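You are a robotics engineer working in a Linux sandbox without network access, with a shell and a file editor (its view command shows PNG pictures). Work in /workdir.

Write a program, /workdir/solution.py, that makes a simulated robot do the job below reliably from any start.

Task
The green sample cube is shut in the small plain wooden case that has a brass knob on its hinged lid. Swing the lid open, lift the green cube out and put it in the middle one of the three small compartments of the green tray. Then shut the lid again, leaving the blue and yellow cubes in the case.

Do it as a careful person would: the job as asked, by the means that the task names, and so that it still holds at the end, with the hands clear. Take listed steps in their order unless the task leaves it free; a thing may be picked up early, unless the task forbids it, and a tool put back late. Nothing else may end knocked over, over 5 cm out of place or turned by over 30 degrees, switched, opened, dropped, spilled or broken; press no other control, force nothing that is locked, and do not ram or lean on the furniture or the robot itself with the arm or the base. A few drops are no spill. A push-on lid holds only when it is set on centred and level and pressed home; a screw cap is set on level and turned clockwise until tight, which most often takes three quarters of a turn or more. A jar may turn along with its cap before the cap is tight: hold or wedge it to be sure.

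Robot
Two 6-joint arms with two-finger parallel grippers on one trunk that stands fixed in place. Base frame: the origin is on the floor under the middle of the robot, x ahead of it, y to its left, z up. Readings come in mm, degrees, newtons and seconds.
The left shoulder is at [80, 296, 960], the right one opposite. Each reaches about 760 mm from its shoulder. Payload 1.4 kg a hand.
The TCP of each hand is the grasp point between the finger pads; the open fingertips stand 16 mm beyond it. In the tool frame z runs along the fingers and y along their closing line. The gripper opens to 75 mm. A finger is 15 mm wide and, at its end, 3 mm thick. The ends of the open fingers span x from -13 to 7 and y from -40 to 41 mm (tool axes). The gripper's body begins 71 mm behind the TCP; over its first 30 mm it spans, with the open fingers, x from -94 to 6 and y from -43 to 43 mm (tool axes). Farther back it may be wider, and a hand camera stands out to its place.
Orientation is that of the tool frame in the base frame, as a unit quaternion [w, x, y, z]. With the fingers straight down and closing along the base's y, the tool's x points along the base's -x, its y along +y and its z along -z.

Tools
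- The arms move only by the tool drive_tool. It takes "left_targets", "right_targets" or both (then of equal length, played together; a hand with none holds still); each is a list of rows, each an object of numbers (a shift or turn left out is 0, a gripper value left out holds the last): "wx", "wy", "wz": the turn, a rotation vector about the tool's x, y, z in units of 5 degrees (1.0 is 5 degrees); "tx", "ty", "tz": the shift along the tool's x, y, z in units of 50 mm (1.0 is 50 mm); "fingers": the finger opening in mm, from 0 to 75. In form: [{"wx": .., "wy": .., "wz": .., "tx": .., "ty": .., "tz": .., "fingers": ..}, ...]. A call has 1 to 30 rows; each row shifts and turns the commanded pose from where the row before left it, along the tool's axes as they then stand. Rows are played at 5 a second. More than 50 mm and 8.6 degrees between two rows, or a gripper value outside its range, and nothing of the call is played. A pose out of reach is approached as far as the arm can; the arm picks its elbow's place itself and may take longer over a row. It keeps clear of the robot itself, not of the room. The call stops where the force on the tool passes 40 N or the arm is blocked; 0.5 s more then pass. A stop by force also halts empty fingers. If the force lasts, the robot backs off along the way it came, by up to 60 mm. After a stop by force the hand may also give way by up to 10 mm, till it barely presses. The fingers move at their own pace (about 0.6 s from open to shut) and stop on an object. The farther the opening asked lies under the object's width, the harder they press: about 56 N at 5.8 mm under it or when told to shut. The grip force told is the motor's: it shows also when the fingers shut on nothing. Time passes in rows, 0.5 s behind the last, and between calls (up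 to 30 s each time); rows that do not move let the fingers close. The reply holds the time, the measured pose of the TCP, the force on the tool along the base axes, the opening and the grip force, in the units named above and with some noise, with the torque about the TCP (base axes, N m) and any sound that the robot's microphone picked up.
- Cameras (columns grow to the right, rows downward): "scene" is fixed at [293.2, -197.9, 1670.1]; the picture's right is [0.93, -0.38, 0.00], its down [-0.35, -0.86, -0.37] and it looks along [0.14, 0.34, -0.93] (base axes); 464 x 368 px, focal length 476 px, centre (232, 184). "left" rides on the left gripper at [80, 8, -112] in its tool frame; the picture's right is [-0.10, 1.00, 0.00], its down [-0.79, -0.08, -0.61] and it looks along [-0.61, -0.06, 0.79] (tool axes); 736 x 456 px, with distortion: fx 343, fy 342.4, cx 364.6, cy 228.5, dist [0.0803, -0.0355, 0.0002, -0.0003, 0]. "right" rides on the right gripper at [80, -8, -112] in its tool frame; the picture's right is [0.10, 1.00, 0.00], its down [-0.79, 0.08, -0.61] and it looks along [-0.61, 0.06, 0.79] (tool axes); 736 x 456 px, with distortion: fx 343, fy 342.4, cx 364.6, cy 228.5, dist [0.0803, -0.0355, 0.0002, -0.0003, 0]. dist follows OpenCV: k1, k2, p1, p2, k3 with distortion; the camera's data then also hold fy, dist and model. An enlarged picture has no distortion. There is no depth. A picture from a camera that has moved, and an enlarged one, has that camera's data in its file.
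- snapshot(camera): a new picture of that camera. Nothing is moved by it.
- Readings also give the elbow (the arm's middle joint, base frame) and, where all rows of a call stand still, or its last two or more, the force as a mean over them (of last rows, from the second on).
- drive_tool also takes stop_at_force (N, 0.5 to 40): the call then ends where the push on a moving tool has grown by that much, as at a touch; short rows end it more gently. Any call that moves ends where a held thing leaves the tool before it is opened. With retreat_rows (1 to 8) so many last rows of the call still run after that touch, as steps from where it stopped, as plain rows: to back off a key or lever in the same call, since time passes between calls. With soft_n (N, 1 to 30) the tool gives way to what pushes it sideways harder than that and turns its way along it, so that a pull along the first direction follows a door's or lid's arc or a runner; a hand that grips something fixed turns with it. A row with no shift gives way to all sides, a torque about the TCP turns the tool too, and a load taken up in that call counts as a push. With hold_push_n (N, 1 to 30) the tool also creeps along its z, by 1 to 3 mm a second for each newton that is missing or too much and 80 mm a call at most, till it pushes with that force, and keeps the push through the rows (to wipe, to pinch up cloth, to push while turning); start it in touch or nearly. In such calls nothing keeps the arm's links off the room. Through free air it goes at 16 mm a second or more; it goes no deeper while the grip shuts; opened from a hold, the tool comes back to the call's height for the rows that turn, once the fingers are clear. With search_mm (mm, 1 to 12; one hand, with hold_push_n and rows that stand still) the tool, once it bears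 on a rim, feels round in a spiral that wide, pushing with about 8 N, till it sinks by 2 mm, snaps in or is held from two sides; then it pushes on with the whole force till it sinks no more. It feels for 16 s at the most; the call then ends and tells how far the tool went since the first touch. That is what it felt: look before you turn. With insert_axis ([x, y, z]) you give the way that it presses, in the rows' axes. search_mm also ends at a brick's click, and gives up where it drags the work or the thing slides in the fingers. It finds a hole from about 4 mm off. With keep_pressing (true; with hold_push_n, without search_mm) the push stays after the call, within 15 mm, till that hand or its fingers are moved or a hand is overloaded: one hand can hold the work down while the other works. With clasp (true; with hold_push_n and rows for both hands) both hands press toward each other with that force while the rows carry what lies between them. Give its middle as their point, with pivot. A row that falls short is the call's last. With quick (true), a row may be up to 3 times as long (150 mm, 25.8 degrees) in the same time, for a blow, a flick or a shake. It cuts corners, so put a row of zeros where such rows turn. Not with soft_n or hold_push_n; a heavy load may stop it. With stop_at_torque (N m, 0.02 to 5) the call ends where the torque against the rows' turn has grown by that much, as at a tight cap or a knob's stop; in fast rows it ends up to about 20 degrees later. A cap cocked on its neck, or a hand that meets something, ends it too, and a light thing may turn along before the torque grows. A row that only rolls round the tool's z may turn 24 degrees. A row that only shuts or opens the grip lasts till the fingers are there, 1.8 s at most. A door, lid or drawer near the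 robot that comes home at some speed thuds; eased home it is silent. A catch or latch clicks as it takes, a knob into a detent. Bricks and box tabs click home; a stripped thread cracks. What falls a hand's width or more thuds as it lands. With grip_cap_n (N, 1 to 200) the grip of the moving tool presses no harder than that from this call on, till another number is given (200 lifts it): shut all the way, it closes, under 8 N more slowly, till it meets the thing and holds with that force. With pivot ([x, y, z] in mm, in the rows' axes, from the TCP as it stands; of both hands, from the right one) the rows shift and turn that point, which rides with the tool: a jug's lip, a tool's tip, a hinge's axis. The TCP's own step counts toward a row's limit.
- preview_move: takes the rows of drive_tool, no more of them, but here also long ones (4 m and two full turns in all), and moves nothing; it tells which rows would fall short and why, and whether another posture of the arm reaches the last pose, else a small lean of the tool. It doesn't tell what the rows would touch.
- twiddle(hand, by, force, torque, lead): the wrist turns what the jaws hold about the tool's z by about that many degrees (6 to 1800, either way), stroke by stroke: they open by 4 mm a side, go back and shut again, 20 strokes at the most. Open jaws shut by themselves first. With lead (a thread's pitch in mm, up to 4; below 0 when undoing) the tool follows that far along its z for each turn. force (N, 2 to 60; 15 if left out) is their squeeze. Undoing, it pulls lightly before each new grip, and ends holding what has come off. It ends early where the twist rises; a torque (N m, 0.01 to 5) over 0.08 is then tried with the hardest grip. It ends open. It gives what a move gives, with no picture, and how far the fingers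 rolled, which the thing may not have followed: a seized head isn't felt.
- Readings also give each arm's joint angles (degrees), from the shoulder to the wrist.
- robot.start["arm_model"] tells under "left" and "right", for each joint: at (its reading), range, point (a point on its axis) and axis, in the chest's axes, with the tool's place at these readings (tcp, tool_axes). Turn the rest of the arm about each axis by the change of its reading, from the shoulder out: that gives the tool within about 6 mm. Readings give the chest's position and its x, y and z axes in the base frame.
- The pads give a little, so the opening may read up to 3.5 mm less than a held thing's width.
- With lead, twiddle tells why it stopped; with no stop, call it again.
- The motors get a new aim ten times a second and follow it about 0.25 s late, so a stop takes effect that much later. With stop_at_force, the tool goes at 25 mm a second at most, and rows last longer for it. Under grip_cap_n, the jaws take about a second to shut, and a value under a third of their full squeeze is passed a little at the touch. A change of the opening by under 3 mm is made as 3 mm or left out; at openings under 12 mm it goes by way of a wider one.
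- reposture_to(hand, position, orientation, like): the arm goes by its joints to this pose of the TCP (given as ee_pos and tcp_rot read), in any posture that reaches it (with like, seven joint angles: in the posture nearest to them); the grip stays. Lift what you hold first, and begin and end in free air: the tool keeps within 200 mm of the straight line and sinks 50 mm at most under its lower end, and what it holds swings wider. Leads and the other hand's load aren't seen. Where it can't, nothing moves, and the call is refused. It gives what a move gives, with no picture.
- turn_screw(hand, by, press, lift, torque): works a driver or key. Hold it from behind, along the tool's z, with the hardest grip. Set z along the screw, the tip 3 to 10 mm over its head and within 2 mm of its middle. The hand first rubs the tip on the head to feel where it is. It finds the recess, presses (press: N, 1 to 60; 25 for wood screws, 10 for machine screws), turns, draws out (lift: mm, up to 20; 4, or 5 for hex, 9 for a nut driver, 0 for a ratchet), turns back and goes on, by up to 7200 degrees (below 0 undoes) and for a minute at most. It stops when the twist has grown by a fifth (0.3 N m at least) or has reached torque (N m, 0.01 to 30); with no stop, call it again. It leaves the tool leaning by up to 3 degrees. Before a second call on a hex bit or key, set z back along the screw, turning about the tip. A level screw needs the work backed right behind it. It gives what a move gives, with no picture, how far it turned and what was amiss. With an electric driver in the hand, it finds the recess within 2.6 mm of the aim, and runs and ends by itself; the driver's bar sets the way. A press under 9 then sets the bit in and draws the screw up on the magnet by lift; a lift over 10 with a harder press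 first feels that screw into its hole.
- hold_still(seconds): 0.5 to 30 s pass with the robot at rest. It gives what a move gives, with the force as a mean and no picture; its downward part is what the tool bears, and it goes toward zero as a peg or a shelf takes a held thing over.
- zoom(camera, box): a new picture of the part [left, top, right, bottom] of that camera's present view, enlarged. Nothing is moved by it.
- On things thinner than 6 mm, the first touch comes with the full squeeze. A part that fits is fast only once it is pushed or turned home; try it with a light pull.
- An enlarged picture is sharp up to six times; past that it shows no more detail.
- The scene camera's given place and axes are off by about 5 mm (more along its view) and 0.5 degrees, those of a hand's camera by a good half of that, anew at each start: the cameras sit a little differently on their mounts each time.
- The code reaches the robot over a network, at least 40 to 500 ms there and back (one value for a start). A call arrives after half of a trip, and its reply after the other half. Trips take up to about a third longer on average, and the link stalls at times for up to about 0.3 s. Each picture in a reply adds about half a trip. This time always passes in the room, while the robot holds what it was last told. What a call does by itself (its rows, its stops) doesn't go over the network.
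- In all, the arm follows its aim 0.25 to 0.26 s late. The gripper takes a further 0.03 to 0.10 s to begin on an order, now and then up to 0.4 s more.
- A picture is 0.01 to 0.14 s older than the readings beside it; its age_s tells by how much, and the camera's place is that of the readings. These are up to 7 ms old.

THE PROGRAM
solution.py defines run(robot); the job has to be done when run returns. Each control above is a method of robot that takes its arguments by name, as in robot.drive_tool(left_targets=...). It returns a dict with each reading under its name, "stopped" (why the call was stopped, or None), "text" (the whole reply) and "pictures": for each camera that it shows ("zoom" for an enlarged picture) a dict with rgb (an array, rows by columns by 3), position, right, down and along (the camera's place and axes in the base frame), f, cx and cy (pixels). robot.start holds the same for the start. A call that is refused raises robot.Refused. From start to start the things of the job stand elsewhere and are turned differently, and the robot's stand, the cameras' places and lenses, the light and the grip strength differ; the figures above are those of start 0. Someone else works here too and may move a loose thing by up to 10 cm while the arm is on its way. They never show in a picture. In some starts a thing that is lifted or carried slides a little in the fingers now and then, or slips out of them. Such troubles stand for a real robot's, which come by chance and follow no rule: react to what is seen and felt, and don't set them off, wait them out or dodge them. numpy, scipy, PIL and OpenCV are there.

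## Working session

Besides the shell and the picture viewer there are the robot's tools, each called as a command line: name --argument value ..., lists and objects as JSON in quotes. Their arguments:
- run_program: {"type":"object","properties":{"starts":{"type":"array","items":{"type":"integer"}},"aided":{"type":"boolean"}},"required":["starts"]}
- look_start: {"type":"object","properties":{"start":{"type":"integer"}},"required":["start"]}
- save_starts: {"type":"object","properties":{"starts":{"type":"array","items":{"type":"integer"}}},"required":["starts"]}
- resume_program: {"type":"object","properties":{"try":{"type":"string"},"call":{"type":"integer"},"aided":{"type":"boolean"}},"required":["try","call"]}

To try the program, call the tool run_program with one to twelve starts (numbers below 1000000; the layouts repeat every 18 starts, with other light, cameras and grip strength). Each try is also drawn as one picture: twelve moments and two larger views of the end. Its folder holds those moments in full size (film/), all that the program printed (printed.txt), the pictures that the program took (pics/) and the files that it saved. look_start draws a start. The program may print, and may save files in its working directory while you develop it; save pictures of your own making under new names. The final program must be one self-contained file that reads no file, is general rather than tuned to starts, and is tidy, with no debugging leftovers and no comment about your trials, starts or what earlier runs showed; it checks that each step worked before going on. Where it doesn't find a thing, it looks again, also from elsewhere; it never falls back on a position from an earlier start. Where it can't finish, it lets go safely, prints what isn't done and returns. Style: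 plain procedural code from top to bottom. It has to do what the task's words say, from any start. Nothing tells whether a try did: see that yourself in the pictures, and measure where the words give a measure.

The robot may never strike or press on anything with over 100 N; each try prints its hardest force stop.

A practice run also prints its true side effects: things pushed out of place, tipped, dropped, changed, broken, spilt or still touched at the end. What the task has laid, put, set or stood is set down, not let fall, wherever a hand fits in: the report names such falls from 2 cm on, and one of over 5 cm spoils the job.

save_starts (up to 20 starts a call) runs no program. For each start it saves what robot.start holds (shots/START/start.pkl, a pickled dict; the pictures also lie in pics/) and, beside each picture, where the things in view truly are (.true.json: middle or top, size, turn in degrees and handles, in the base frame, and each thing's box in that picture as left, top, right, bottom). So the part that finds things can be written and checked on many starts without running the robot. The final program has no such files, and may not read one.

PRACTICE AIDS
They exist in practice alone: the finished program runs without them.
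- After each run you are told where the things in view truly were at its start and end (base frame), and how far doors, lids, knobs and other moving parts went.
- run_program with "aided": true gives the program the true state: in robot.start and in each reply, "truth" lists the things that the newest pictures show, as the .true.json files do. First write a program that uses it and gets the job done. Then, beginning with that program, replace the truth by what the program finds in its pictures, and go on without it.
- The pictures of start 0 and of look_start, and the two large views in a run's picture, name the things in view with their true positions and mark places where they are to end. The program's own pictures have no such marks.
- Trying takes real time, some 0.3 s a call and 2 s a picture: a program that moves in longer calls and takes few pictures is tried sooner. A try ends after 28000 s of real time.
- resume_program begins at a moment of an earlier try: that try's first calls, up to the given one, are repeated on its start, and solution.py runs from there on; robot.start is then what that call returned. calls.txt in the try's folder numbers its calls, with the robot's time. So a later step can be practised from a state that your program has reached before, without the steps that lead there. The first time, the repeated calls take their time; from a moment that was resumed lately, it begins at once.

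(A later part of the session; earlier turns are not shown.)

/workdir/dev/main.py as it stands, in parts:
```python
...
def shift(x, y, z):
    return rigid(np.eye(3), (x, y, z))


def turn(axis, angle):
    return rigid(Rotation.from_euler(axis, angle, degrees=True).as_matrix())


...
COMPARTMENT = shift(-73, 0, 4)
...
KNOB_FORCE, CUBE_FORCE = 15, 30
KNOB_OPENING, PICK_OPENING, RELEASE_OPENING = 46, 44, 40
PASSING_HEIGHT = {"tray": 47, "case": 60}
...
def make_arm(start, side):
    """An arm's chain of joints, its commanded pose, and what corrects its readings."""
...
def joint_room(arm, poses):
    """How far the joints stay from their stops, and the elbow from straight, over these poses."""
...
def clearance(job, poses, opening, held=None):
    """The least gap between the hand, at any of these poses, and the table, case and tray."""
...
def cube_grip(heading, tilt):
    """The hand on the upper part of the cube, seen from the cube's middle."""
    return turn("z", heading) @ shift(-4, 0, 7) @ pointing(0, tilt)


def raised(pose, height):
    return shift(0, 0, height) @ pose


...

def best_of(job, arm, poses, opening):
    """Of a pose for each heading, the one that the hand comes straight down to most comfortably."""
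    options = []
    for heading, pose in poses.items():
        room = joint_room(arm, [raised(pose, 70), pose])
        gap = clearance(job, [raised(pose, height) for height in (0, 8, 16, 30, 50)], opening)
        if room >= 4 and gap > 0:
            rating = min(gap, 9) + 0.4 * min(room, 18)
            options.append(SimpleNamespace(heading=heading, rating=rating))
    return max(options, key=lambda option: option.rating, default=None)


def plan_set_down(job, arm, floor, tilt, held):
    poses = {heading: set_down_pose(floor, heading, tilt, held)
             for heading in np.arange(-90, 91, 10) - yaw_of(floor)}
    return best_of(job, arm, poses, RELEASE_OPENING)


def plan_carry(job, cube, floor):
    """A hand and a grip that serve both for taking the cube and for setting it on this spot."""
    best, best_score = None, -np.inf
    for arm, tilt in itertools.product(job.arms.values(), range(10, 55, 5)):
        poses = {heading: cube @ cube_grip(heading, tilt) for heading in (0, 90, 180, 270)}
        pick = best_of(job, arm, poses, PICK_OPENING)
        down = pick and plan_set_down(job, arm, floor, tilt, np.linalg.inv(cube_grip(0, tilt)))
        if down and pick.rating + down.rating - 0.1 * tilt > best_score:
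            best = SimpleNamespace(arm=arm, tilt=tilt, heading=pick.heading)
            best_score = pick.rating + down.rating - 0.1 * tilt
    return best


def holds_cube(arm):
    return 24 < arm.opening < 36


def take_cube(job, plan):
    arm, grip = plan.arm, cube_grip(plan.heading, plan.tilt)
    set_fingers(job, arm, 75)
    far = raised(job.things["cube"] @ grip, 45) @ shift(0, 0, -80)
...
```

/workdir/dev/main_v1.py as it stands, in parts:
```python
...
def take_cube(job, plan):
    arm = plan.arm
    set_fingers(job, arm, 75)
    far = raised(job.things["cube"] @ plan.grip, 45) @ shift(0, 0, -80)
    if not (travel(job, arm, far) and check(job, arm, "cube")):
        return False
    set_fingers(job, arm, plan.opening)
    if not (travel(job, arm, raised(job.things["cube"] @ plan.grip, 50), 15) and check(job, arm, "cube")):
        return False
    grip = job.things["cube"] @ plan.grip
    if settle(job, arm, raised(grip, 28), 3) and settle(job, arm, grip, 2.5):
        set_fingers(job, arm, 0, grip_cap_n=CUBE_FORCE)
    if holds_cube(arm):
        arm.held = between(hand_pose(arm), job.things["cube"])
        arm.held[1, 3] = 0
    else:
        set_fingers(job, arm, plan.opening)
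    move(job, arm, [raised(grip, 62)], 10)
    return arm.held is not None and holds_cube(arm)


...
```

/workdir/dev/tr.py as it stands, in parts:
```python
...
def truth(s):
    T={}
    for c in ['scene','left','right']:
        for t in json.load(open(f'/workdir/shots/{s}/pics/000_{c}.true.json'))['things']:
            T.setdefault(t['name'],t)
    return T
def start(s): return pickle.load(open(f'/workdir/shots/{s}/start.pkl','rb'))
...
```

```bash
cd /workdir/dev; python - <<'EOF'
p='main.py'; s=open(p).read()
def rep(a,b,n=1):
    global s
    assert s.count(a)==n,(s.count(a),a)
    s=s.replace(a,b)
rep('''def best_of(job, arm, poses, opening):''','''def best_of(job, arm, poses, opening, least_gap=0):''')
rep('''        room = joint_room(arm, [raised(pose, 70), pose])
        gap = clearance(job, [raised(pose, height) for height in (0, 8, 16, 30, 50)], opening)
        if room >= 4 and gap > 0:
''','''        gap = clearance(job, [raised(pose, height) for height in (0, 8, 16, 30, 50)], opening)
        room = joint_room(arm, [raised(pose, 70), pose]) if gap > least_gap else 0
        if room >= 4:
''')
a=s.index('def plan_carry('); b=s.index('def holds_cube(')
s=s[:a]+'''def plan_carry(job, cube, floor):
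    """A hand and a grip that serve both for taking the cube and for setting it on this spot.

    Where the cube lies close to a wall, the fingers open less and may brush it.
    """
    for opening, least_gap in ((44, 0), (38, -2)):
        plans = []
        for arm, tilt in itertools.product(job.arms.values(), range(5, 55, 5)):
            poses = {heading: cube @ cube_grip(heading, tilt) for heading in (0, 90, 180, 270)}
            pick = best_of(job, arm, poses, opening, least_gap)
            down = pick and plan_set_down(job, arm, floor, tilt, np.linalg.inv(cube_grip(0, tilt)))
            if down:
                plans.append(SimpleNamespace(arm=arm, tilt=tilt, heading=pick.heading, opening=opening,
                                             rating=pick.rating + down.rating - 0.1 * tilt))
        if plans:
            return max(plans, key=lambda plan: plan.rating)
    return None


'''.replace('''                plans.append(SimpleNamespace(arm=arm, tilt=tilt, heading=pick.heading, opening=opening,
                                             rating=pick.rating + down.rating - 0.1 * tilt))
''','''                rating = pick.rating + down.rating - 0.1 * tilt
                plans.append(SimpleNamespace(arm=arm, tilt=tilt, heading=pick.heading,
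                                             opening=opening, rating=rating))
''')+s[b:]
rep('KNOB_OPENING, PICK_OPENING, RELEASE_OPENING = 46, 44, 40','KNOB_OPENING, RELEASE_OPENING = 46, 40')
s=s.replace('PICK_OPENING','plan.opening')
open(p,'w').write(s)
EOF
cat > t18.py <<'EOF'
from main import *; from tr import start,truth
from multiprocessing import Pool
def one(seed):
    rng=np.random.default_rng(seed); s=seed%18
    d=start(s); job=SimpleNamespace(things={},known={},table=750,lid=105,arms={k:make_arm(d,k) for k in('left','right')}); c=truth(s)['cube case']['centre'][:2]
    job.things['case']=shift(*c,750); tray=job.things['tray']=shift(c[0]-30,c[1]-320,750)
    while True:
        yaw=rng.normal(0,20); r=15*(abs(np.cos(np.radians(yaw)))+abs(np.sin(np.radians(yaw))))
        if seed%3: x,y=rng.uniform(-107+r,-38-r),rng.uniform(50+r,138-r); cube=tray@shift(x,y,19)@turn('z',yaw)
        else: x,y=rng.uniform(-160,-77-r),rng.uniform(-150,30); cube=job.things['case']@shift(x,y,15)@turn('z',yaw)
        break
    p=plan_carry(job,cube,tray@COMPARTMENT)
    return ('tray' if seed%3 else 'table',round(x),round(y),round(yaw),p and (p.arm.side,p.tilt,p.opening))
if __name__=='__main__':
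    with Pool(2) as P: R=P.map(one,range(90))
    for k in('tray','table'): print(k,{o:sum((r[-1] and r[-1][2])==o for r in R if r[0]==k) for o in(44,38,None)})
    print([r[:4] for r in R if r[-1] is None])
EOF
time OMP_NUM_THREADS=1 python t18.py
```

```text
tray {44: 54, 38: 4, None: 2}
table {44: 30, 38: 0, None: 0}
[('tray', -89, 67, 5), ('tray', -88, 118, -17)]
real	1m16.773s
user	2m21.192s
sys	0m0.222s
```

```bash
cd /workdir && wc -l dev/main.py && sed -n 1,420p dev/main.py
```

```text
1132 dev/main.py
"""Open the wooden case, put its green cube in the tray's middle small compartment, shut the case.

The scene camera tells where the things are. Close to a thing, its outline in the hand camera
corrects the arm's readings. After every step the scene is surveyed again, and the next step is
chosen by what is seen. Poses are 4 x 4 matrices; lengths are in mm and angles in degrees.
"""
import itertools
from types import SimpleNamespace

import cv2
import numpy as np
from scipy.ndimage import gaussian_filter1d, map_coordinates
from scipy.spatial.transform import Rotation

# ---------------------------------------------------------------- geometry


def rigid(rotation, position=(0, 0, 0)):
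    pose = np.eye(4)
    pose[:3, :3], pose[:3, 3] = rotation, position
    return pose


def shift(x, y, z):
    return rigid(np.eye(3), (x, y, z))


def turn(axis, angle):
    return rigid(Rotation.from_euler(axis, angle, degrees=True).as_matrix())


def spin(vector):
    return Rotation.from_rotvec(vector, degrees=True).as_matrix()


def spin_of(pose):
    return Rotation.from_matrix(pose[:3, :3]).as_rotvec(degrees=True)


def between(a, b):
    """Pose b as seen from pose a."""
    return np.linalg.inv(a) @ b


def apply(pose, points):
    return np.asarray(points, float) @ pose[:3, :3].T + pose[:3, 3]


def distance(a, b):
    return np.linalg.norm(a[:3, 3] - b[:3, 3])


def yaw_of(pose):
    return np.degrees(np.arctan2(pose[1, 0] - pose[0, 1], pose[0, 0] + pose[1, 1]))


def levelled(pose):
    return shift(*pose[:3, 3]) @ turn("z", yaw_of(pose))


def pointing(heading, tilt):
    """Fingers down, then tilted forward toward the heading; they close level, across it."""
    return turn("z", heading) @ turn("y", 180 - tilt)


def in_steps(poses, step, angle=6):
    """The way through the poses in short steps, without the first pose."""
    way = []
    for a, b in zip(poses, poses[1:]):
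        change = between(a, b)
        vector = spin_of(change)
        count = int(max(distance(a, b) / step, np.linalg.norm(vector) / angle)) + 1
        for part in np.arange(1, count + 1) / count:
            way.append(a @ rigid(spin(vector * part), change[:3, 3] * part))
    return way


def box(*spans):
    return np.array(list(itertools.product(*spans)), float)


def rounded(half_x, half_y, radius, z):
    arc = np.radians(np.linspace(0, 90, 5))
    corner = np.column_stack([half_x - radius * (1 - np.cos(arc)),
                              half_y - radius * (1 - np.sin(arc)), np.full(5, z)])
    return np.vstack([corner * sign for sign in box((-1, 1), (-1, 1), (1,))])


# ---------------------------------------------------------------- shapes

# The case: origin in the middle of its foot, x along the hinge, y toward the knob.
CASE = box((-75, 75), (-58, 58), (0, 47.8))
CASE_WALLS = [box((-75, -67), (-58, 58), (0, 48)), box((67, 75), (-58, 58), (0, 48)),
              box((-75, 75), (-58, -50), (0, 48)), box((-75, 75), (50, 58), (0, 48))]
CASE_FLOOR = shift(0, 0, 5)
HINGE = shift(0, -59.7, 47.8)
LID = box((-75, 75), (1.6, 117.7), (0.3, 6.7))
KNOB = shift(0, 101.5, 22)
KNOB_BOX = box((-9, 9), (92.5, 110.5), (8, 26))
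LID_OPEN = 105

# The tray: origin in the middle of its foot, the small compartments toward -x.
TRAY = np.vstack([rounded(120, 150, 16.5, 33.8), rounded(120, 150, 16.5, 31.7),
                  rounded(110.5, 140, 11, 0)])
TRAY_WALLS = [box((-120, -110), (-150, 150), (0, 35)), box((110, 120), (-150, 150), (0, 35)),
              box((-120, 120), (-150, -140), (0, 35)), box((-120, 120), (140, 150), (0, 35)),
              box((-37, -33), (-140, 140), (0, 31)), box((40, 44), (-140, 140), (0, 31)),
              box((-110, -35), (-49, -45), (0, 31)), box((-110, -35), (45, 49), (0, 31))]
COMPARTMENT = shift(-73, 0, 4)
COMPARTMENT_HALF = (35, 43)
RESTS = [shift(-73, 93, 4), shift(3, 90, 4), shift(-73, -93, 4)]

# The cube: origin in its middle. Its top is always bright, its sides only as the light falls.
CUBE = box((-15, 15), (-15, 15), (-15, 15))
CUBE_TOP = box((-14.6, 14.6), (-14.6, 14.6), (14.8,))
CUBE_BACK = box((-14.6,), (-14.9, 14.9), (-14.9, 14.9))
CUBE_LOOKS = [[CUBE_TOP], [CUBE]] + [[CUBE_TOP, CUBE[CUBE[:, axis] == side]]
                                     for axis in (0, 1) for side in (-15, 15)]

# Sections of a finger in the tool frame: z, least x, greatest x, thickness.
FINGER = np.array([(14.8, -3.2, 5.8, 2.7), (8, -11.7, 6.7, 3), (-15, -28, 7.6, 6.6),
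                   (-45, -52, 8, 14), (-71, -94, 8, 22)])
PALM = box((-94, 8), (-50, 50), (-101, -71))
# Balls (x, y, z, radius) that cover the palm, the wrist, the camera and its stalk.
HAND_BALLS = np.array([(x, y, -88, 18) for x in (-78, -44, -10) for y in (-34, 0, 34)]
                      + [(-44, 0, -130, 45), (-44, 0, -170, 50), (25, 0, -125, 14),
                         (50, 0, -125, 14), (88, 0, -122, 26)], float)

KNOB_FORCE, CUBE_FORCE = 15, 30
KNOB_OPENING, RELEASE_OPENING = 46, 40
PASSING_HEIGHT = {"tray": 47, "case": 60}
JOINTS = [0, 1, 3, 4, 5, 6]
JOINT_SLACK = np.array([0.2, 0.6, 0.15, 0.2, 0.25, 0.3])


def lid_pose(angle):
    return HINGE @ turn("x", angle)


def shape_of(name, angle=0):
    """A thing as convex parts, each given by its corners."""
    if name == "case":
        lid = apply(lid_pose(angle), LID)
        return [CASE, lid, np.vstack([CASE[[1, 5]], lid[[0, 4]]])]
    return [TRAY] if name == "tray" else [CUBE_TOP]


def finger_parts(opening, sections):
    return [np.array([(x, side * (opening / 2 + y), z) for z, low, high, thickness in sections
                      for x in (low, high) for y in (0, thickness)]) for side in (1, -1)]


# ---------------------------------------------------------------- pictures


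def colour_ratios(rgb):
    smooth = cv2.GaussianBlur(rgb.astype(np.float32), (0, 0), 0.8) + 4
    return smooth, np.log(smooth[..., 0] / smooth[..., 1]), np.log(smooth[..., 2] / smooth[..., 1])


def colour_cast(picture):
    """The camera's tint and its level of white, taken from the bright table top."""
    smooth, red, blue = colour_ratios(picture["rgb"])
    bright = smooth[..., 1] > np.percentile(smooth[..., 1], 70)
    return np.median(red[bright]), np.median(blue[bright]) + 0.13, np.median(smooth[bright, 1])


def make_view(picture, cast):
    """A picture without distortion, its camera, and a map of each colour that matters."""
    rgb = np.ascontiguousarray(picture["rgb"])
    height, width = rgb.shape[:2]
    lens = np.array([[picture["f"], 0, picture["cx"] - 0.5],
                     [0, picture.get("fy", picture["f"]), picture["cy"] - 0.5], [0, 0, 1]])
    hidden = np.zeros((height, width), np.uint8)
    if picture.get("dist") is not None:
        u, v = cv2.initUndistortRectifyMap(lens, np.array(picture["dist"], float), None, lens,
                                           (width, height), cv2.CV_32FC1)
        rgb = cv2.remap(rgb, u, v, cv2.INTER_LINEAR, borderMode=cv2.BORDER_REPLICATE)
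        hidden[(u < 0) | (v < 0) | (u > width - 1) | (v > height - 1)] = 1
    smooth, red, blue = colour_ratios(rgb)
    red, blue = red - cast[0], blue - cast[1]
    not_blue = np.clip((0.05 - blue) / 0.12, 0, 1)
    bright = smooth[..., 1] / cast[2]
    mint = np.exp(np.minimum(blue + 0.35, 0)) - np.exp(red)
    dark = -1.5 * np.log(smooth.mean(axis=2) / 160)
    maps = {"case": np.clip(red / 0.18, 0, 1) * np.clip((0.8 - red) / 0.2, 0, 1),
            "tray": np.clip(-red / 0.25, 0, 1) * not_blue,
            "cube": np.clip(mint * bright ** 3 / 0.4, 0, 1) * np.clip((0.12 - blue) / 0.12, 0, 1),
            "faces": np.clip(-red / 0.3, 0, 1) * not_blue * 2.5 * bright * np.exp(blue),
            "held": np.clip((np.minimum(blue, -0.1) - red - 0.1) / 0.4, 0, 1) * not_blue,
            "finger": np.clip(dark + 2 * np.minimum(red, 0), 0, 3)}
    axes = np.column_stack([picture["right"], picture["down"], picture["along"]])
    pose = rigid(Rotation.from_matrix(axes).as_matrix(), picture["position"])
    return SimpleNamespace(rgb=smooth, blue=blue, maps=maps, hidden=hidden, lens=lens, pose=pose,
                           sway=0.4, lid_doubt=4)


def project(view, points):
    rays = apply(np.linalg.inv(view.pose), points) @ view.lens.T
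    return rays[..., :2] / np.maximum(rays[..., 2:], 1)


def sample(image, pixels, outside=0):
    return map_coordinates(image, [pixels[..., 1], pixels[..., 0]], order=1, cval=outside,
                           mode="constant" if outside else "nearest")


def is_hidden(view, pixels):
    return sample(view.hidden, pixels, outside=1) > 0


def silhouette(view, parts, pose):
    mask = np.zeros_like(view.hidden)
    for part in parts:
        pixels = np.clip(project(view, apply(pose, part)), -5000, 5000)
        cv2.fillConvexPoly(mask, cv2.convexHull(np.int32(pixels * 8)), 1, shift=3)
    return mask


def hide(view, parts, pose):
    view.hidden |= cv2.dilate(silhouette(view, parts, pose), np.ones((7, 7), np.uint8))


def outline(view, parts, pose):
    """Points on a shape's visible outline, as weights of its corners, and their outward normals."""
    corners = np.vstack(parts)
    pixels = project(view, apply(pose, corners)).astype(np.float32)
    firsts = np.cumsum([0] + [len(part) for part in parts])
    hulls = [a + cv2.convexHull(pixels[a:b], returnPoints=False)[:, 0]
             for a, b in zip(firsts, firsts[1:])]
    weights, normals = [], []
    for hull in hulls:
        others = [pixels[other] for other in hulls if other is not hull]
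        for a, b in zip(hull, np.roll(hull, -1)):
            edge = pixels[b] - pixels[a]
            length = np.linalg.norm(edge)
            count = int(np.clip(length / 5 + 0.7, 3 * (length > 6), 60))
            for part in (np.arange(count) + 0.5) / max(count, 1):
                weight = np.zeros(len(corners))
                weight[a], weight[b] = 1 - part, part
                normal = np.array([edge[1], -edge[0]]) / length
                beside = tuple(map(float, pixels[a] + part * edge + 1.5 * normal))
                if all(cv2.pointPolygonTest(other, beside, False) < 0 for other in others):
                    weights.append(weight)
                    normals.append(normal)
    weights, normals = np.reshape(weights, (-1, len(corners))), np.reshape(normals, (-1, 2))
    pixels = project(view, apply(pose, weights @ corners))
    seen = ~is_hidden(view, pixels - 3 * normals) & ~is_hidden(view, pixels + 3 * normals)
    return weights[seen], normals[seen]


def edge_offsets(view, colour, pixels, normals, reach):
    """How far along each normal the colour ends, and whether it does."""
    offsets = np.arange(-reach - 3, reach + 3.1, 0.5)
    lines = pixels[:, None] + offsets[:, None] * normals[:, None]
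    fall = -gaussian_filter1d(sample(view.maps[colour], lines), 2, axis=1, order=1)
    fall *= (np.abs(offsets) <= reach) & ~is_hidden(view, lines)
    best = np.argmax(fall * (1 - 0.5 * (offsets / reach) ** 2), axis=1)
    contrast = sum(gaussian_filter1d(sample(view.rgb[..., c], lines), 1.5, axis=1, order=1) ** 2
                   for c in range(3))
    weight = contrast ** 2 * np.exp(-(offsets - offsets[best, None]) ** 2) + 1e-12
    return weight @ offsets / weight.sum(axis=1), fall[np.arange(len(best)), best] > 0.04


def fit(view, colour, shape, pose, spread, angle=0, reach=30):
    """Lay a shape's outline on the edges of its colour.

    spread tells how unsure the pose is: three shifts and three turns in its own axes, then the
    lid's angle. The result holds the pose, that angle, and the count and share of the outline's
    points that met an edge.
    """
    def placed(x):
        return shape(angle + x[6]), pose @ rigid(spin(x[3:6]), x[:3])

    def pixels_at(x, weights):
        parts, there = placed(x)
        return project(view, apply(there, weights @ np.vstack(parts)))

    x, prior, met = np.zeros(7), 1 / np.square(spread, dtype=float), np.zeros(1, bool)
    for span in [r for r in (45, 30, 30, 20, 20, 12, 12, 8, 5, 3, 3) if r <= reach]:
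        weights, normals = outline(view, *placed(x))
        if len(weights) < 8:
            met = np.zeros(1, bool)
            break
        pixels = pixels_at(x, weights)
        offsets, found = edge_offsets(view, colour, pixels, normals, span)
        nudged = np.array([pixels_at(x + 0.01 * unit, weights) for unit in np.eye(7)])
        slopes = ((nudged - pixels) * normals).sum(axis=2).T / 0.01
        step = np.zeros(7)
        for scale in (span, span / 2, span / 4, span / 4):
            trust = found / (1 + ((offsets - slopes @ step) / scale) ** 2) ** 2 / (0.37 * span) ** 2
            step = np.linalg.solve(slopes.T @ (trust[:, None] * slopes) + np.diag(prior),
                                   slopes.T @ (trust * offsets) - prior * x)
        x += step
        met = found & (np.abs(offsets - slopes @ step) < 1.5)
    return SimpleNamespace(pose=placed(x)[1], angle=angle + x[6], count=met.sum(), share=met.mean())


# ---------------------------------------------------------------- finding things


def shows_contents(view, case):
    """Whether blue cubes show in the case's mouth. Seen edge-on, an open lid has no outline."""
    pixels = project(view, apply(case, box(range(-62, 63, 4), range(-44, 45, 4), (50,))))
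    return np.mean((sample(view.blue, pixels) > 0.15) & ~is_hidden(view, pixels)) > 0.04


def fit_thing(view, name, pose, angle=0, doubt=15, reach=30):
    """Fit a thing that stands level near this pose; doubt is how far off it may be."""
    if name == "cube":
        spread = [doubt, doubt, 2, 0.7, 0.7, 15, 1]
        fits = [fit(view, "faces", lambda _: look, pose, spread, 0, reach) for look in CUBE_LOOKS]
        return max(fits, key=merit)
    spread = [doubt] * 3 + [view.sway, view.sway, 6, view.lid_doubt]
    found = fit(view, name, lambda lid: shape_of(name, lid), pose, spread, angle, reach)
    if name == "case" and found.angle < 3:
        found = fit(view, name, lambda _: shape_of(name), pose, spread, 0, reach)
        if shows_contents(view, found.pose):
            found.share = 0
    return found


def merit(found):
    return found.share + 0.001 * found.count


def is_good(found, name):
    return found.share > 0.65 and found.count >= (10 if name == "cube" else 45)


def blobs(view, name, least):
    """The largest patches of a thing's colour, with their holes filled."""
    mask = np.uint8((view.maps[name] > 0.5) & (view.hidden == 0))
    mask = cv2.morphologyEx(mask, cv2.MORPH_OPEN, np.ones((3, 3), np.uint8))
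    contours = cv2.findContours(mask, cv2.RETR_EXTERNAL, cv2.CHAIN_APPROX_SIMPLE)[0]
    return [cv2.drawContours(np.zeros_like(mask), [contour], 0, 1, cv2.FILLED)
            for contour in sorted(contours, key=cv2.contourArea, reverse=True)[:5]
            if cv2.contourArea(contour) >= least]


def lay_over(view, parts, yaw, blob, height):
    """Put a shape where it covers the blob. Without a height, its size tells how far it is."""
    def middle_and_area(mask):
        moments = cv2.moments(mask, True)
        return np.array([moments["m10"], moments["m01"]]) / max(moments["m00"], 1), moments["m00"]

    middle, area = middle_and_area(blob)
    aim, depth, eye = middle.copy(), 700.0, view.pose[:3, 3]
    for _ in range(5):
        ray = view.pose[:3, :3] @ np.linalg.solve(view.lens, [*aim, 1])
        if height is not None:
            depth = (height - eye[2]) / min(ray[2], -0.05)
        pose = shift(*(eye + depth * ray)) @ turn("z", yaw)
        mask = silhouette(view, parts, pose) & (1 - view.hidden)
        own_middle, own_area = middle_and_area(mask)
        if own_area == 0:
            return 0, pose
        aim += middle - own_middle
        depth *= np.sqrt(own_area / area)
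    return (mask & blob).sum() / (mask | blob).sum(), pose


def in_reach(job, pose):
    return any(np.linalg.norm(pose[:3, 3] - arm.points[0]) < 850 for arm in job.arms.values())


def search(job, view, name):
    """Everything within reach that has the thing's colour and shape, the best match first."""
    height = None if job.table is None else job.table + (19 if name == "cube" else 0)
    states = [(0, range(0, 90 if name == "cube" else 180, 15))]
    if name == "case":
        states.append((LID_OPEN, range(0, 360, 15)))
    results = []
    for blob in blobs(view, name, 40 if name == "cube" else 800):
        reach, fits = max(8, 0.2 * np.sqrt(blob.sum())), []
        for angle, yaws in states:
            laid = [lay_over(view, shape_of(name, angle), yaw, blob, height) for yaw in yaws]
            fits += [fit_thing(view, name, pose, angle, 15 if height else 40, reach)
                     for overlap, pose in sorted(laid, key=lambda guess: -guess[0])[:4]
                     if overlap > 0.4 and in_reach(job, pose)]
        fits.sort(key=lambda found: merit(found)
                  - 0.2 * (found.angle > 20 and not shows_contents(view, found.pose)))
        results += fits[-1:]
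    return sorted([found for found in results if is_good(found, name)], key=merit, reverse=True)


def front_mark(view, name, pose):
    """How clearly the knob, or the tray's short dividers, show where this pose puts them."""
    if name == "case":
        grid = box(np.arange(-10, 11), np.arange(-10, 11), (0,))
        pixels = project(view, apply(pose @ HINGE @ KNOB, grid))
        if is_hidden(view, pixels).mean() > 0.3:
            return 0
        lid = project(view, apply(pose @ shift(0, 0, 56), grid * 3))
        brass = np.percentile(sample(view.blue, pixels), 15)
        return np.median(sample(view.blue, lid)) - brass - 0.12
    marks = []
    for y in (-47, 47):
        grid = box(np.arange(-95, -50, 3), y + np.arange(-12, 13), (26,)).reshape(-1, 25, 3)
        pixels = project(view, apply(pose, grid))
        if is_hidden(view, pixels).mean() < 0.1:
            profile = np.log(sample(view.rgb[..., 0], pixels)).mean(axis=0)
            marks.append(np.ptp(profile - np.linspace(profile[0], profile[-1], 25)) - 0.12)
    return np.mean(marks) if marks else 0


def face_forward(view, name, found, before):
    """Settle which way round a symmetric outline stands. False if that can't be told."""
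    if name == "cube" and before is not None:
        found.pose = found.pose @ turn("z", -90 * round(yaw_of(between(before, found.pose)) / 90))
    if name == "cube" or found.angle > 20:
        return True
    other = found.pose @ turn("z", 180)
    if before is not None:
        vote = 90 - abs(yaw_of(between(before, found.pose)))
    else:
        vote = front_mark(view, name, found.pose) - front_mark(view, name, other)
    if vote < 0:
        found.pose = other
    return abs(vote) > 0.05
```

```bash
cd /workdir && sed -n 420,800p dev/main.py
```

```text
    return abs(vote) > 0.05


def inside(job, name, pose):
    """Whether a place lies within the walls of the case or the tray."""
    if name not in job.things:
        return False
    place = between(job.things[name], pose)[:2, 3]
    return np.all(np.abs(place) < shape_of(name)[0].max(axis=0)[:2] - 8)


def is_inlay(job, view, found):
    """A green square with wood all round it, outside the case, is no cube."""
    outer, inner = (silhouette(view, [CUBE * scale], found.pose) for scale in ((1.7, 1.7, 1), 1.2))
    wood = view.maps["case"][outer > inner] > 0.5
    return not inside(job, "case", found.pose) and wood.sum() > 0.4 * wood.size


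def discover(job, view, name):
    """Search a whole picture for a thing; the best fit, or None."""
    for found in search(job, view, name):
        if name == "cube" and is_inlay(job, view, found):
            continue
        if name in job.things and distance(job.things[name], found.pose) > 140:
            continue
        if face_forward(view, name, found, job.known.get(name)):
            return found
    return None


def note(job, name, found):
    job.things[name] = job.known[name] = levelled(found.pose)
    if name == "case":
        job.lid = np.clip(found.angle, 0, LID_OPEN)
        if job.table is None:
            job.table = found.pose[2, 3]


def scene_view(job):
    return make_view(job.robot.snapshot(camera="scene")["pictures"]["scene"], job.casts["scene"])


def enlarged_view(job, whole, points):
    """An enlargement of the scene camera's whole view round these points."""
    pixels = project(whole, points)
    size = np.array(whole.hidden.shape[::-1])
    half = size * min(0.5, max(np.max((np.ptp(pixels, axis=0) / 2 + 10) / size), 0.16))
    middle = np.clip((pixels.min(axis=0) + pixels.max(axis=0)) / 2, half, size - half)
    corners = [int(value) for value in (*(middle - half), *(middle + half))]
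    reply = job.robot.zoom(camera="scene", box=corners)
    return make_view(reply["pictures"]["zoom"], job.casts["scene"])


def find_in_scene(job, whole, name):
    for rough in search(job, whole, name)[:4]:
        view = enlarged_view(job, whole, apply(rough.pose, np.vstack(shape_of(name, rough.angle))))
        found = fit_thing(view, name, rough.pose, rough.angle, reach=12)
        if not is_good(found, name) or (name == "cube" and is_inlay(job, view, found)):
            continue
        if face_forward(view, name, found, job.known.get(name)):
            note(job, name, found)
            return True
    return False


# ---------------------------------------------------------------- the arms


def make_arm(start, side):
    """An arm's chain of joints, its commanded pose, and what corrects its readings."""
    model = start["arm_model"][side]
    chest = rigid(np.transpose(start["chest axes"]), start["chest position"])
    axes = np.array(model["axis"])[JOINTS] @ chest[:3, :3].T
    tool = rigid(Rotation.from_matrix(np.transpose(model["tool_axes"])).as_matrix(), model["tcp"])
    arm = SimpleNamespace(side=side, zero=np.array(model["at"])[JOINTS], tool=chest @ tool,
                          limits=np.array(model["range"])[JOINTS],
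                          points=apply(chest, np.array(model["point"])[JOINTS]),
                          axes=axes / np.linalg.norm(axes, axis=1, keepdims=True),
                          twist=np.eye(3), offset=np.zeros(3), corrected=False, eye=None, held=None,
                          stopped=False)
    read_arm(arm, start)
    arm.command = arm.reading
    return arm


def read_arm(arm, reply):
    w, x, y, z = reply[arm.side + "_tcp_rot"]
    arm.reading = rigid(Rotation.from_quat([x, y, z, w]).as_matrix(), reply[arm.side + "_ee_pos"])
    arm.posture = reply[arm.side + "_joint angles"]
    arm.angles = np.array(arm.posture)[JOINTS]
    arm.opening = reply[arm.side + "_opening"]


def hand_pose(arm):
    return rigid(arm.twist @ arm.reading[:3, :3], arm.reading[:3, 3] + arm.offset)


def as_reading(arm, pose):
    return rigid(arm.twist.T @ pose[:3, :3], pose[:3, 3] - arm.offset)


def forward(arm, angles):
    """The tool's pose at these joint angles, and how it moves with each joint."""
    chain, axes, points = np.eye(4), [], []
    rotations = spin(arm.axes * (angles - arm.zero)[:, None])
    for axis, point, rotation in zip(arm.axes, arm.points, rotations):
        axes.append(chain[:3, :3] @ axis)
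        points.append(apply(chain, point))
        chain = chain @ rigid(rotation, point - rotation @ point)
    pose = chain @ arm.tool
    shifts = np.radians(np.cross(axes, pose[:3, 3] - points))
    return pose, np.vstack([shifts.T, 3 * np.transpose(axes)])


def inverse(arm, reading, angles):
    """Joint angles that give this reading, sought from the given ones; None if out of reach."""
    for _ in range(25):
        pose, slopes = forward(arm, angles)
        error = np.append(reading[:3, 3] - pose[:3, 3], 3 * spin_of(reading @ np.linalg.inv(pose)))
        if np.linalg.norm(error) < 0.1:
            return angles
        step = np.linalg.solve(slopes.T @ slopes + 0.02 * np.eye(6), slopes.T @ error)
        angles = np.clip(angles + step * min(1, 25 / np.abs(step).max()), *arm.limits.T)
    return None


def joint_room(arm, poses):
    """How far the joints stay from their stops, and the elbow from straight, over these poses."""
    room, angles = 90, np.array([30, 40, 90, 30, 90, 0.0])
    for pose in poses:
        angles = inverse(arm, as_reading(arm, pose), angles)
        if angles is None:
            return -1
        room = min(room, *(angles - arm.limits[:, 0]), *(arm.limits[:, 1] - angles), angles[2] - 28)
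    return room


def row_of(change):
    values = [*(change[:3, 3] / 50), *(spin_of(change) / 5)]
    return dict(zip(("tx", "ty", "tz", "wx", "wy", "wz"), map(float, values)))


def drive(job, arm, rows, **options):
    reply = job.robot.drive_tool(**{arm.side + "_targets": rows}, **options)
    for each in job.arms.values():
        read_arm(each, reply)
    return not reply["stopped"]


def move(job, arm, poses, step=30):
    """Take the hand through these poses. Each joint is led ahead by its friction's slack."""
    way = [as_reading(arm, pose) for pose in in_steps([hand_pose(arm)] + poses, step)]
    for first in range(0, len(way), 30):
        angles = inverse(arm, arm.reading, arm.angles)
        commanded = inverse(arm, arm.command, arm.angles)
        lead = np.zeros(6) if angles is None or commanded is None else commanded - angles
        low = np.clip(lead, -2.5 * JOINT_SLACK, -JOINT_SLACK)
        high = np.clip(lead, JOINT_SLACK, 2.5 * JOINT_SLACK)
        rows, command, angles = [], arm.command, arm.angles if angles is None else angles
        for reading in way[first:first + 30]:
            before, angles = angles, inverse(arm, reading, angles)
            if angles is None:
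                return False
            lead = np.clip(lead + 2 * (angles - before), low, high)
            for pose in in_steps([command, forward(arm, angles + lead)[0]], 48, 8.4):
                rows.append(row_of(between(command, pose)))
                command = pose
        played = all(drive(job, arm, rows[i:i + 30]) for i in range(0, len(rows), 30))
        if not played or distance(arm.reading, command) > 30:
            arm.command, arm.stopped = arm.reading, True
            return False
        arm.command = command
    return True


def settle(job, arm, pose, within=2):
    """Go to a pose slowly and correct until the hand rests there, or a few tries are spent."""
    for _ in range(5):
        if distance(hand_pose(arm), pose) < within:
            break
        if not move(job, arm, [pose], step=8):
            return False
    return distance(hand_pose(arm), pose) < within + 4


def set_fingers(job, arm, opening, **options):
    drive(job, arm, [{"fingers": opening}], **options)


# ---------------------------------------------------------------- keeping clear


def hand_balls(opening, held):
    """Balls that cover the fingers' edges, the rest of the hand and what it holds."""
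    heights = np.array([14, 10, 6, 2, -2, -7, -12, -18, -25, -33, -42, -52, -62])
    low, high, thickness = (np.interp(-heights, -FINGER[:, 0], FINGER[:, i]) for i in (1, 2, 3))
    radius = thickness / 2
    balls = [np.column_stack([low + radius + part * (high - low - thickness),
                              side * (opening / 2 + radius), heights, radius])
             for side in (1, -1) for part in (0, 0.33, 0.67, 1)]
    if held is not None:
        centres = apply(held, box(*[(-10, 0, 10)] * 3))
        balls.append(np.column_stack([centres, np.full(len(centres), 6)]))
    return np.vstack(balls + [HAND_BALLS])


def clearance(job, poses, opening, held=None):
    """The least gap between the hand, at any of these poses, and the table, case and tray."""
    balls = hand_balls(opening, held)
    centres = np.array([apply(pose, balls[:, :3]) for pose in poses])
    blocks = []
    if "case" in job.things:
        case = job.things["case"]
        blocks += [(case, wall) for wall in CASE_WALLS + [CASE * (1, 1, 0.1)]]
        blocks += [(case @ lid_pose(job.lid), part) for part in (LID, KNOB_BOX)]
    if "tray" in job.things:
        blocks += [(job.things["tray"], wall) for wall in TRAY_WALLS]
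    least = np.inf
    if job.table is not None:
        least = np.min(centres[..., 2] - balls[:, 3]) - job.table + 10
    for pose, corners in blocks:
        places = apply(np.linalg.inv(pose), centres) - corners.mean(axis=0)
        beyond = np.abs(places) - np.ptp(corners, axis=0) / 2
        gaps = np.linalg.norm(np.maximum(beyond, 0), axis=-1) + np.minimum(beyond.max(axis=-1), 0)
        least = min(least, np.min(gaps - balls[:, 3]))
    return least


def travel(job, arm, goal, step=30):
    """Go to a pose by a short, low way that keeps clear of the things.

    A held cube is kept over the table: no nearer to the robot than the case and the tray stand.
    """
    here = hand_pose(arm)
    line = in_steps([here, goal], 12)
    middle = line[len(line) // 3]
    routes = [[goal]]
    for back, rise in itertools.product((0, 50, 100, 125, 150, 180), (0, 40, 80, 130)):
        routes += [[shift(-back, 0, rise) @ pose for pose in corners] + [goal]
                   for corners in ([here], [goal], [here, middle], [here, goal])]
    brink = -np.inf
    if arm.held is not None:
        brink = min(*apply(job.things["case"], CASE)[:, 0], *apply(job.things["tray"], TRAY)[:, 0])

    def cost(option):
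        route, margin = option
        x, _, z = np.transpose([pose[:3, 3] for pose in route])
        length = sum(map(distance, [here] + route, route))
        return length + 3 * z.max() + 8 * max(brink - x.min(), 0) + 5000 / margin

    def gap(pose):
        return clearance(job, [pose], arm.opening, arm.held)

    ends = [(pose, gap(pose) - 2) for pose in (here, goal)]
    for route, margin in sorted(itertools.product(routes, (30, 15, 6)), key=cost):
        way = in_steps([here] + route, 12)
        if all(gap(pose) > min(margin, *(room + distance(pose, end) / 6 for end, room in ends))
               for pose in way) and joint_room(arm, way[2::3] + [goal]) > 2:
            return move(job, arm, route, step)
    return False


def park(job, arm):
    """Take a hand out of the other's way and out of the scene camera's view.

    A stop leaves the commanded pose unknown, so here, in free air, it is given outright again.
    """
    x, y, z = arm.points[0]
    goal = shift(x + 210, y + np.sign(y) * 170, z + 90) @ pointing(0, 10)
    if distance(hand_pose(arm), goal) > 40 and not travel(job, arm, goal, 40):
        move(job, arm, [hand_pose(arm) @ shift(0, 0, -60)], 15)
        travel(job, arm, goal, 40)
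    if arm.stopped and distance(hand_pose(arm), goal) < 40:
        orientation = np.roll(Rotation.from_matrix(arm.command[:3, :3]).as_quat(), 1)
        read_arm(arm, job.robot.reposture_to(hand=arm.side, position=arm.command[:3, 3].tolist(),
                                             orientation=orientation.tolist(), like=arm.posture))
        arm.stopped = False


# ---------------------------------------------------------------- looking with a hand


def hand_view(job, arm, picture=None):
    """A picture from the hand's camera. The open fingertips in it show where the camera sits."""
    if picture is None:
        picture = job.robot.snapshot(camera=arm.side)["pictures"][arm.side]
    view = make_view(picture, job.casts[arm.side])
    if arm.eye is None and arm.opening > 74:
        tips = fit(view, "finger", lambda _: finger_parts(arm.opening, FINGER[:3]), arm.reading,
                   [5, 5, 5, 0.01, 0.01, 0.01, 1])
        if tips.count >= 45:
            arm.eye = between(tips.pose, view.pose)
    hand = hand_pose(arm)
    view.pose = hand @ (between(arm.reading, view.pose) if arm.eye is None else arm.eye)
    view.sway, view.lid_doubt = 3, 0.7
    for i in range(len(FINGER) - 1):
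        hide(view, finger_parts(arm.opening, FINGER[i:i + 2]), hand)
    hide(view, [PALM], hand)
    if arm.held is not None:
        found = max((fit(view, "held", lambda _: [look], hand @ arm.held, [5, 0.5, 5, 1, 10, 1, 1])
                     for look in (CUBE, CUBE_BACK)), key=merit)
        if is_good(found, "cube"):
            arm.held = between(hand, found.pose)
        hide(view, [CUBE * 1.1], hand @ arm.held)
    return view


def register(job, arm, view, name, found):
    """Use a thing seen by a hand. Tells whether it was where it was thought to be.

    The thing stands level on the table, so a difference in height or lean is the arm's error and
    corrects its readings. So does a small shift; most of a large one means that the thing moved.
    """
    hand, before = hand_pose(arm), job.things.get(name)
    upright = levelled(found.pose)
    same = before is not None and abs(yaw_of(between(before, upright))) < 8
    if name == "cube":
        note(job, name, found)
        walled = inside(job, "case", upright) or inside(job, "tray", upright)
        return same and distance(upright, before) < (15 if walled else 50)
    if same:
        upright = rigid(before[:3, :3], upright[:3, 3])
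    about = shift(*hand[:3, 3])
    change = about @ rigid(upright[:3, :3] @ found.pose[:3, :3].T) @ np.linalg.inv(about)
    seen = change @ found.pose
    if before is not None:
        error = before[:3, 3] - seen[:3, 3]
        same = same and np.linalg.norm(error[:2]) < 26
        if not same:
            error[:2] *= 10 / max(np.linalg.norm(error[:2]), 10)
        change = shift(*error) @ change
    hand, view.pose, found.pose = change @ hand, change @ view.pose, change @ found.pose
    arm.twist, arm.offset = hand[:3, :3] @ arm.reading[:3, :3].T, hand[:3, 3] - arm.reading[:3, 3]
    arm.corrected = True
    for other in job.arms.values():
        if not other.corrected:
            other.offset = arm.offset
    note(job, name, found)
    return same


def sight(job, arm, view, name):
    """Find a thing in a hand's picture: 'there' (as expected), 'moved' or 'unseen'."""
    found = None
    if name in job.things:
        angle = job.lid if name == "case" else 0
        tries = [fit_thing(view, name, job.things[name], angle, doubt, reach)
                 for doubt, reach in ((6, 20), (15, 45))]
        found = max(tries, key=lambda each: each.share)
    if found is None or not is_good(found, name):
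        found = discover(job, view, name)
    if found is None:
        return "unseen"
    return "there" if register(job, arm, view, name, found) else "moved"


def nearest_holder(job, pose):
    return min(("case", "tray"), key=lambda name: distance(job.things[name], pose)
               - np.ptp(shape_of(name)[0][:, 1]) / 2)


def check(job, arm, name):
    """Look with the hand; whether the thing is where the plan has it."""
    view = hand_view(job, arm)
    if name == "cube" and sight(job, arm, view, nearest_holder(job, job.things[name])) == "moved":
        return False
    return sight(job, arm, view, name) == "there"


def places_to_look(job, name):
    """Where a thing may be: the likely places first, then all over the table ahead."""
    likely = [job.known[name]] if name in job.known else []
    if name == "cube":
        likely += [job.things["tray"] @ COMPARTMENT, job.things["case"]]
    x, _, z = job.arms["left"].points[0]
    table = z - 200 if job.table is None else job.table
    return likely + [shift(x + ahead, y, table) for ahead in (470, 320) for y in (0, 250, -250)]


def scan(job, name):
    """Look for a thing with the hands' cameras, at one place after another."""
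```

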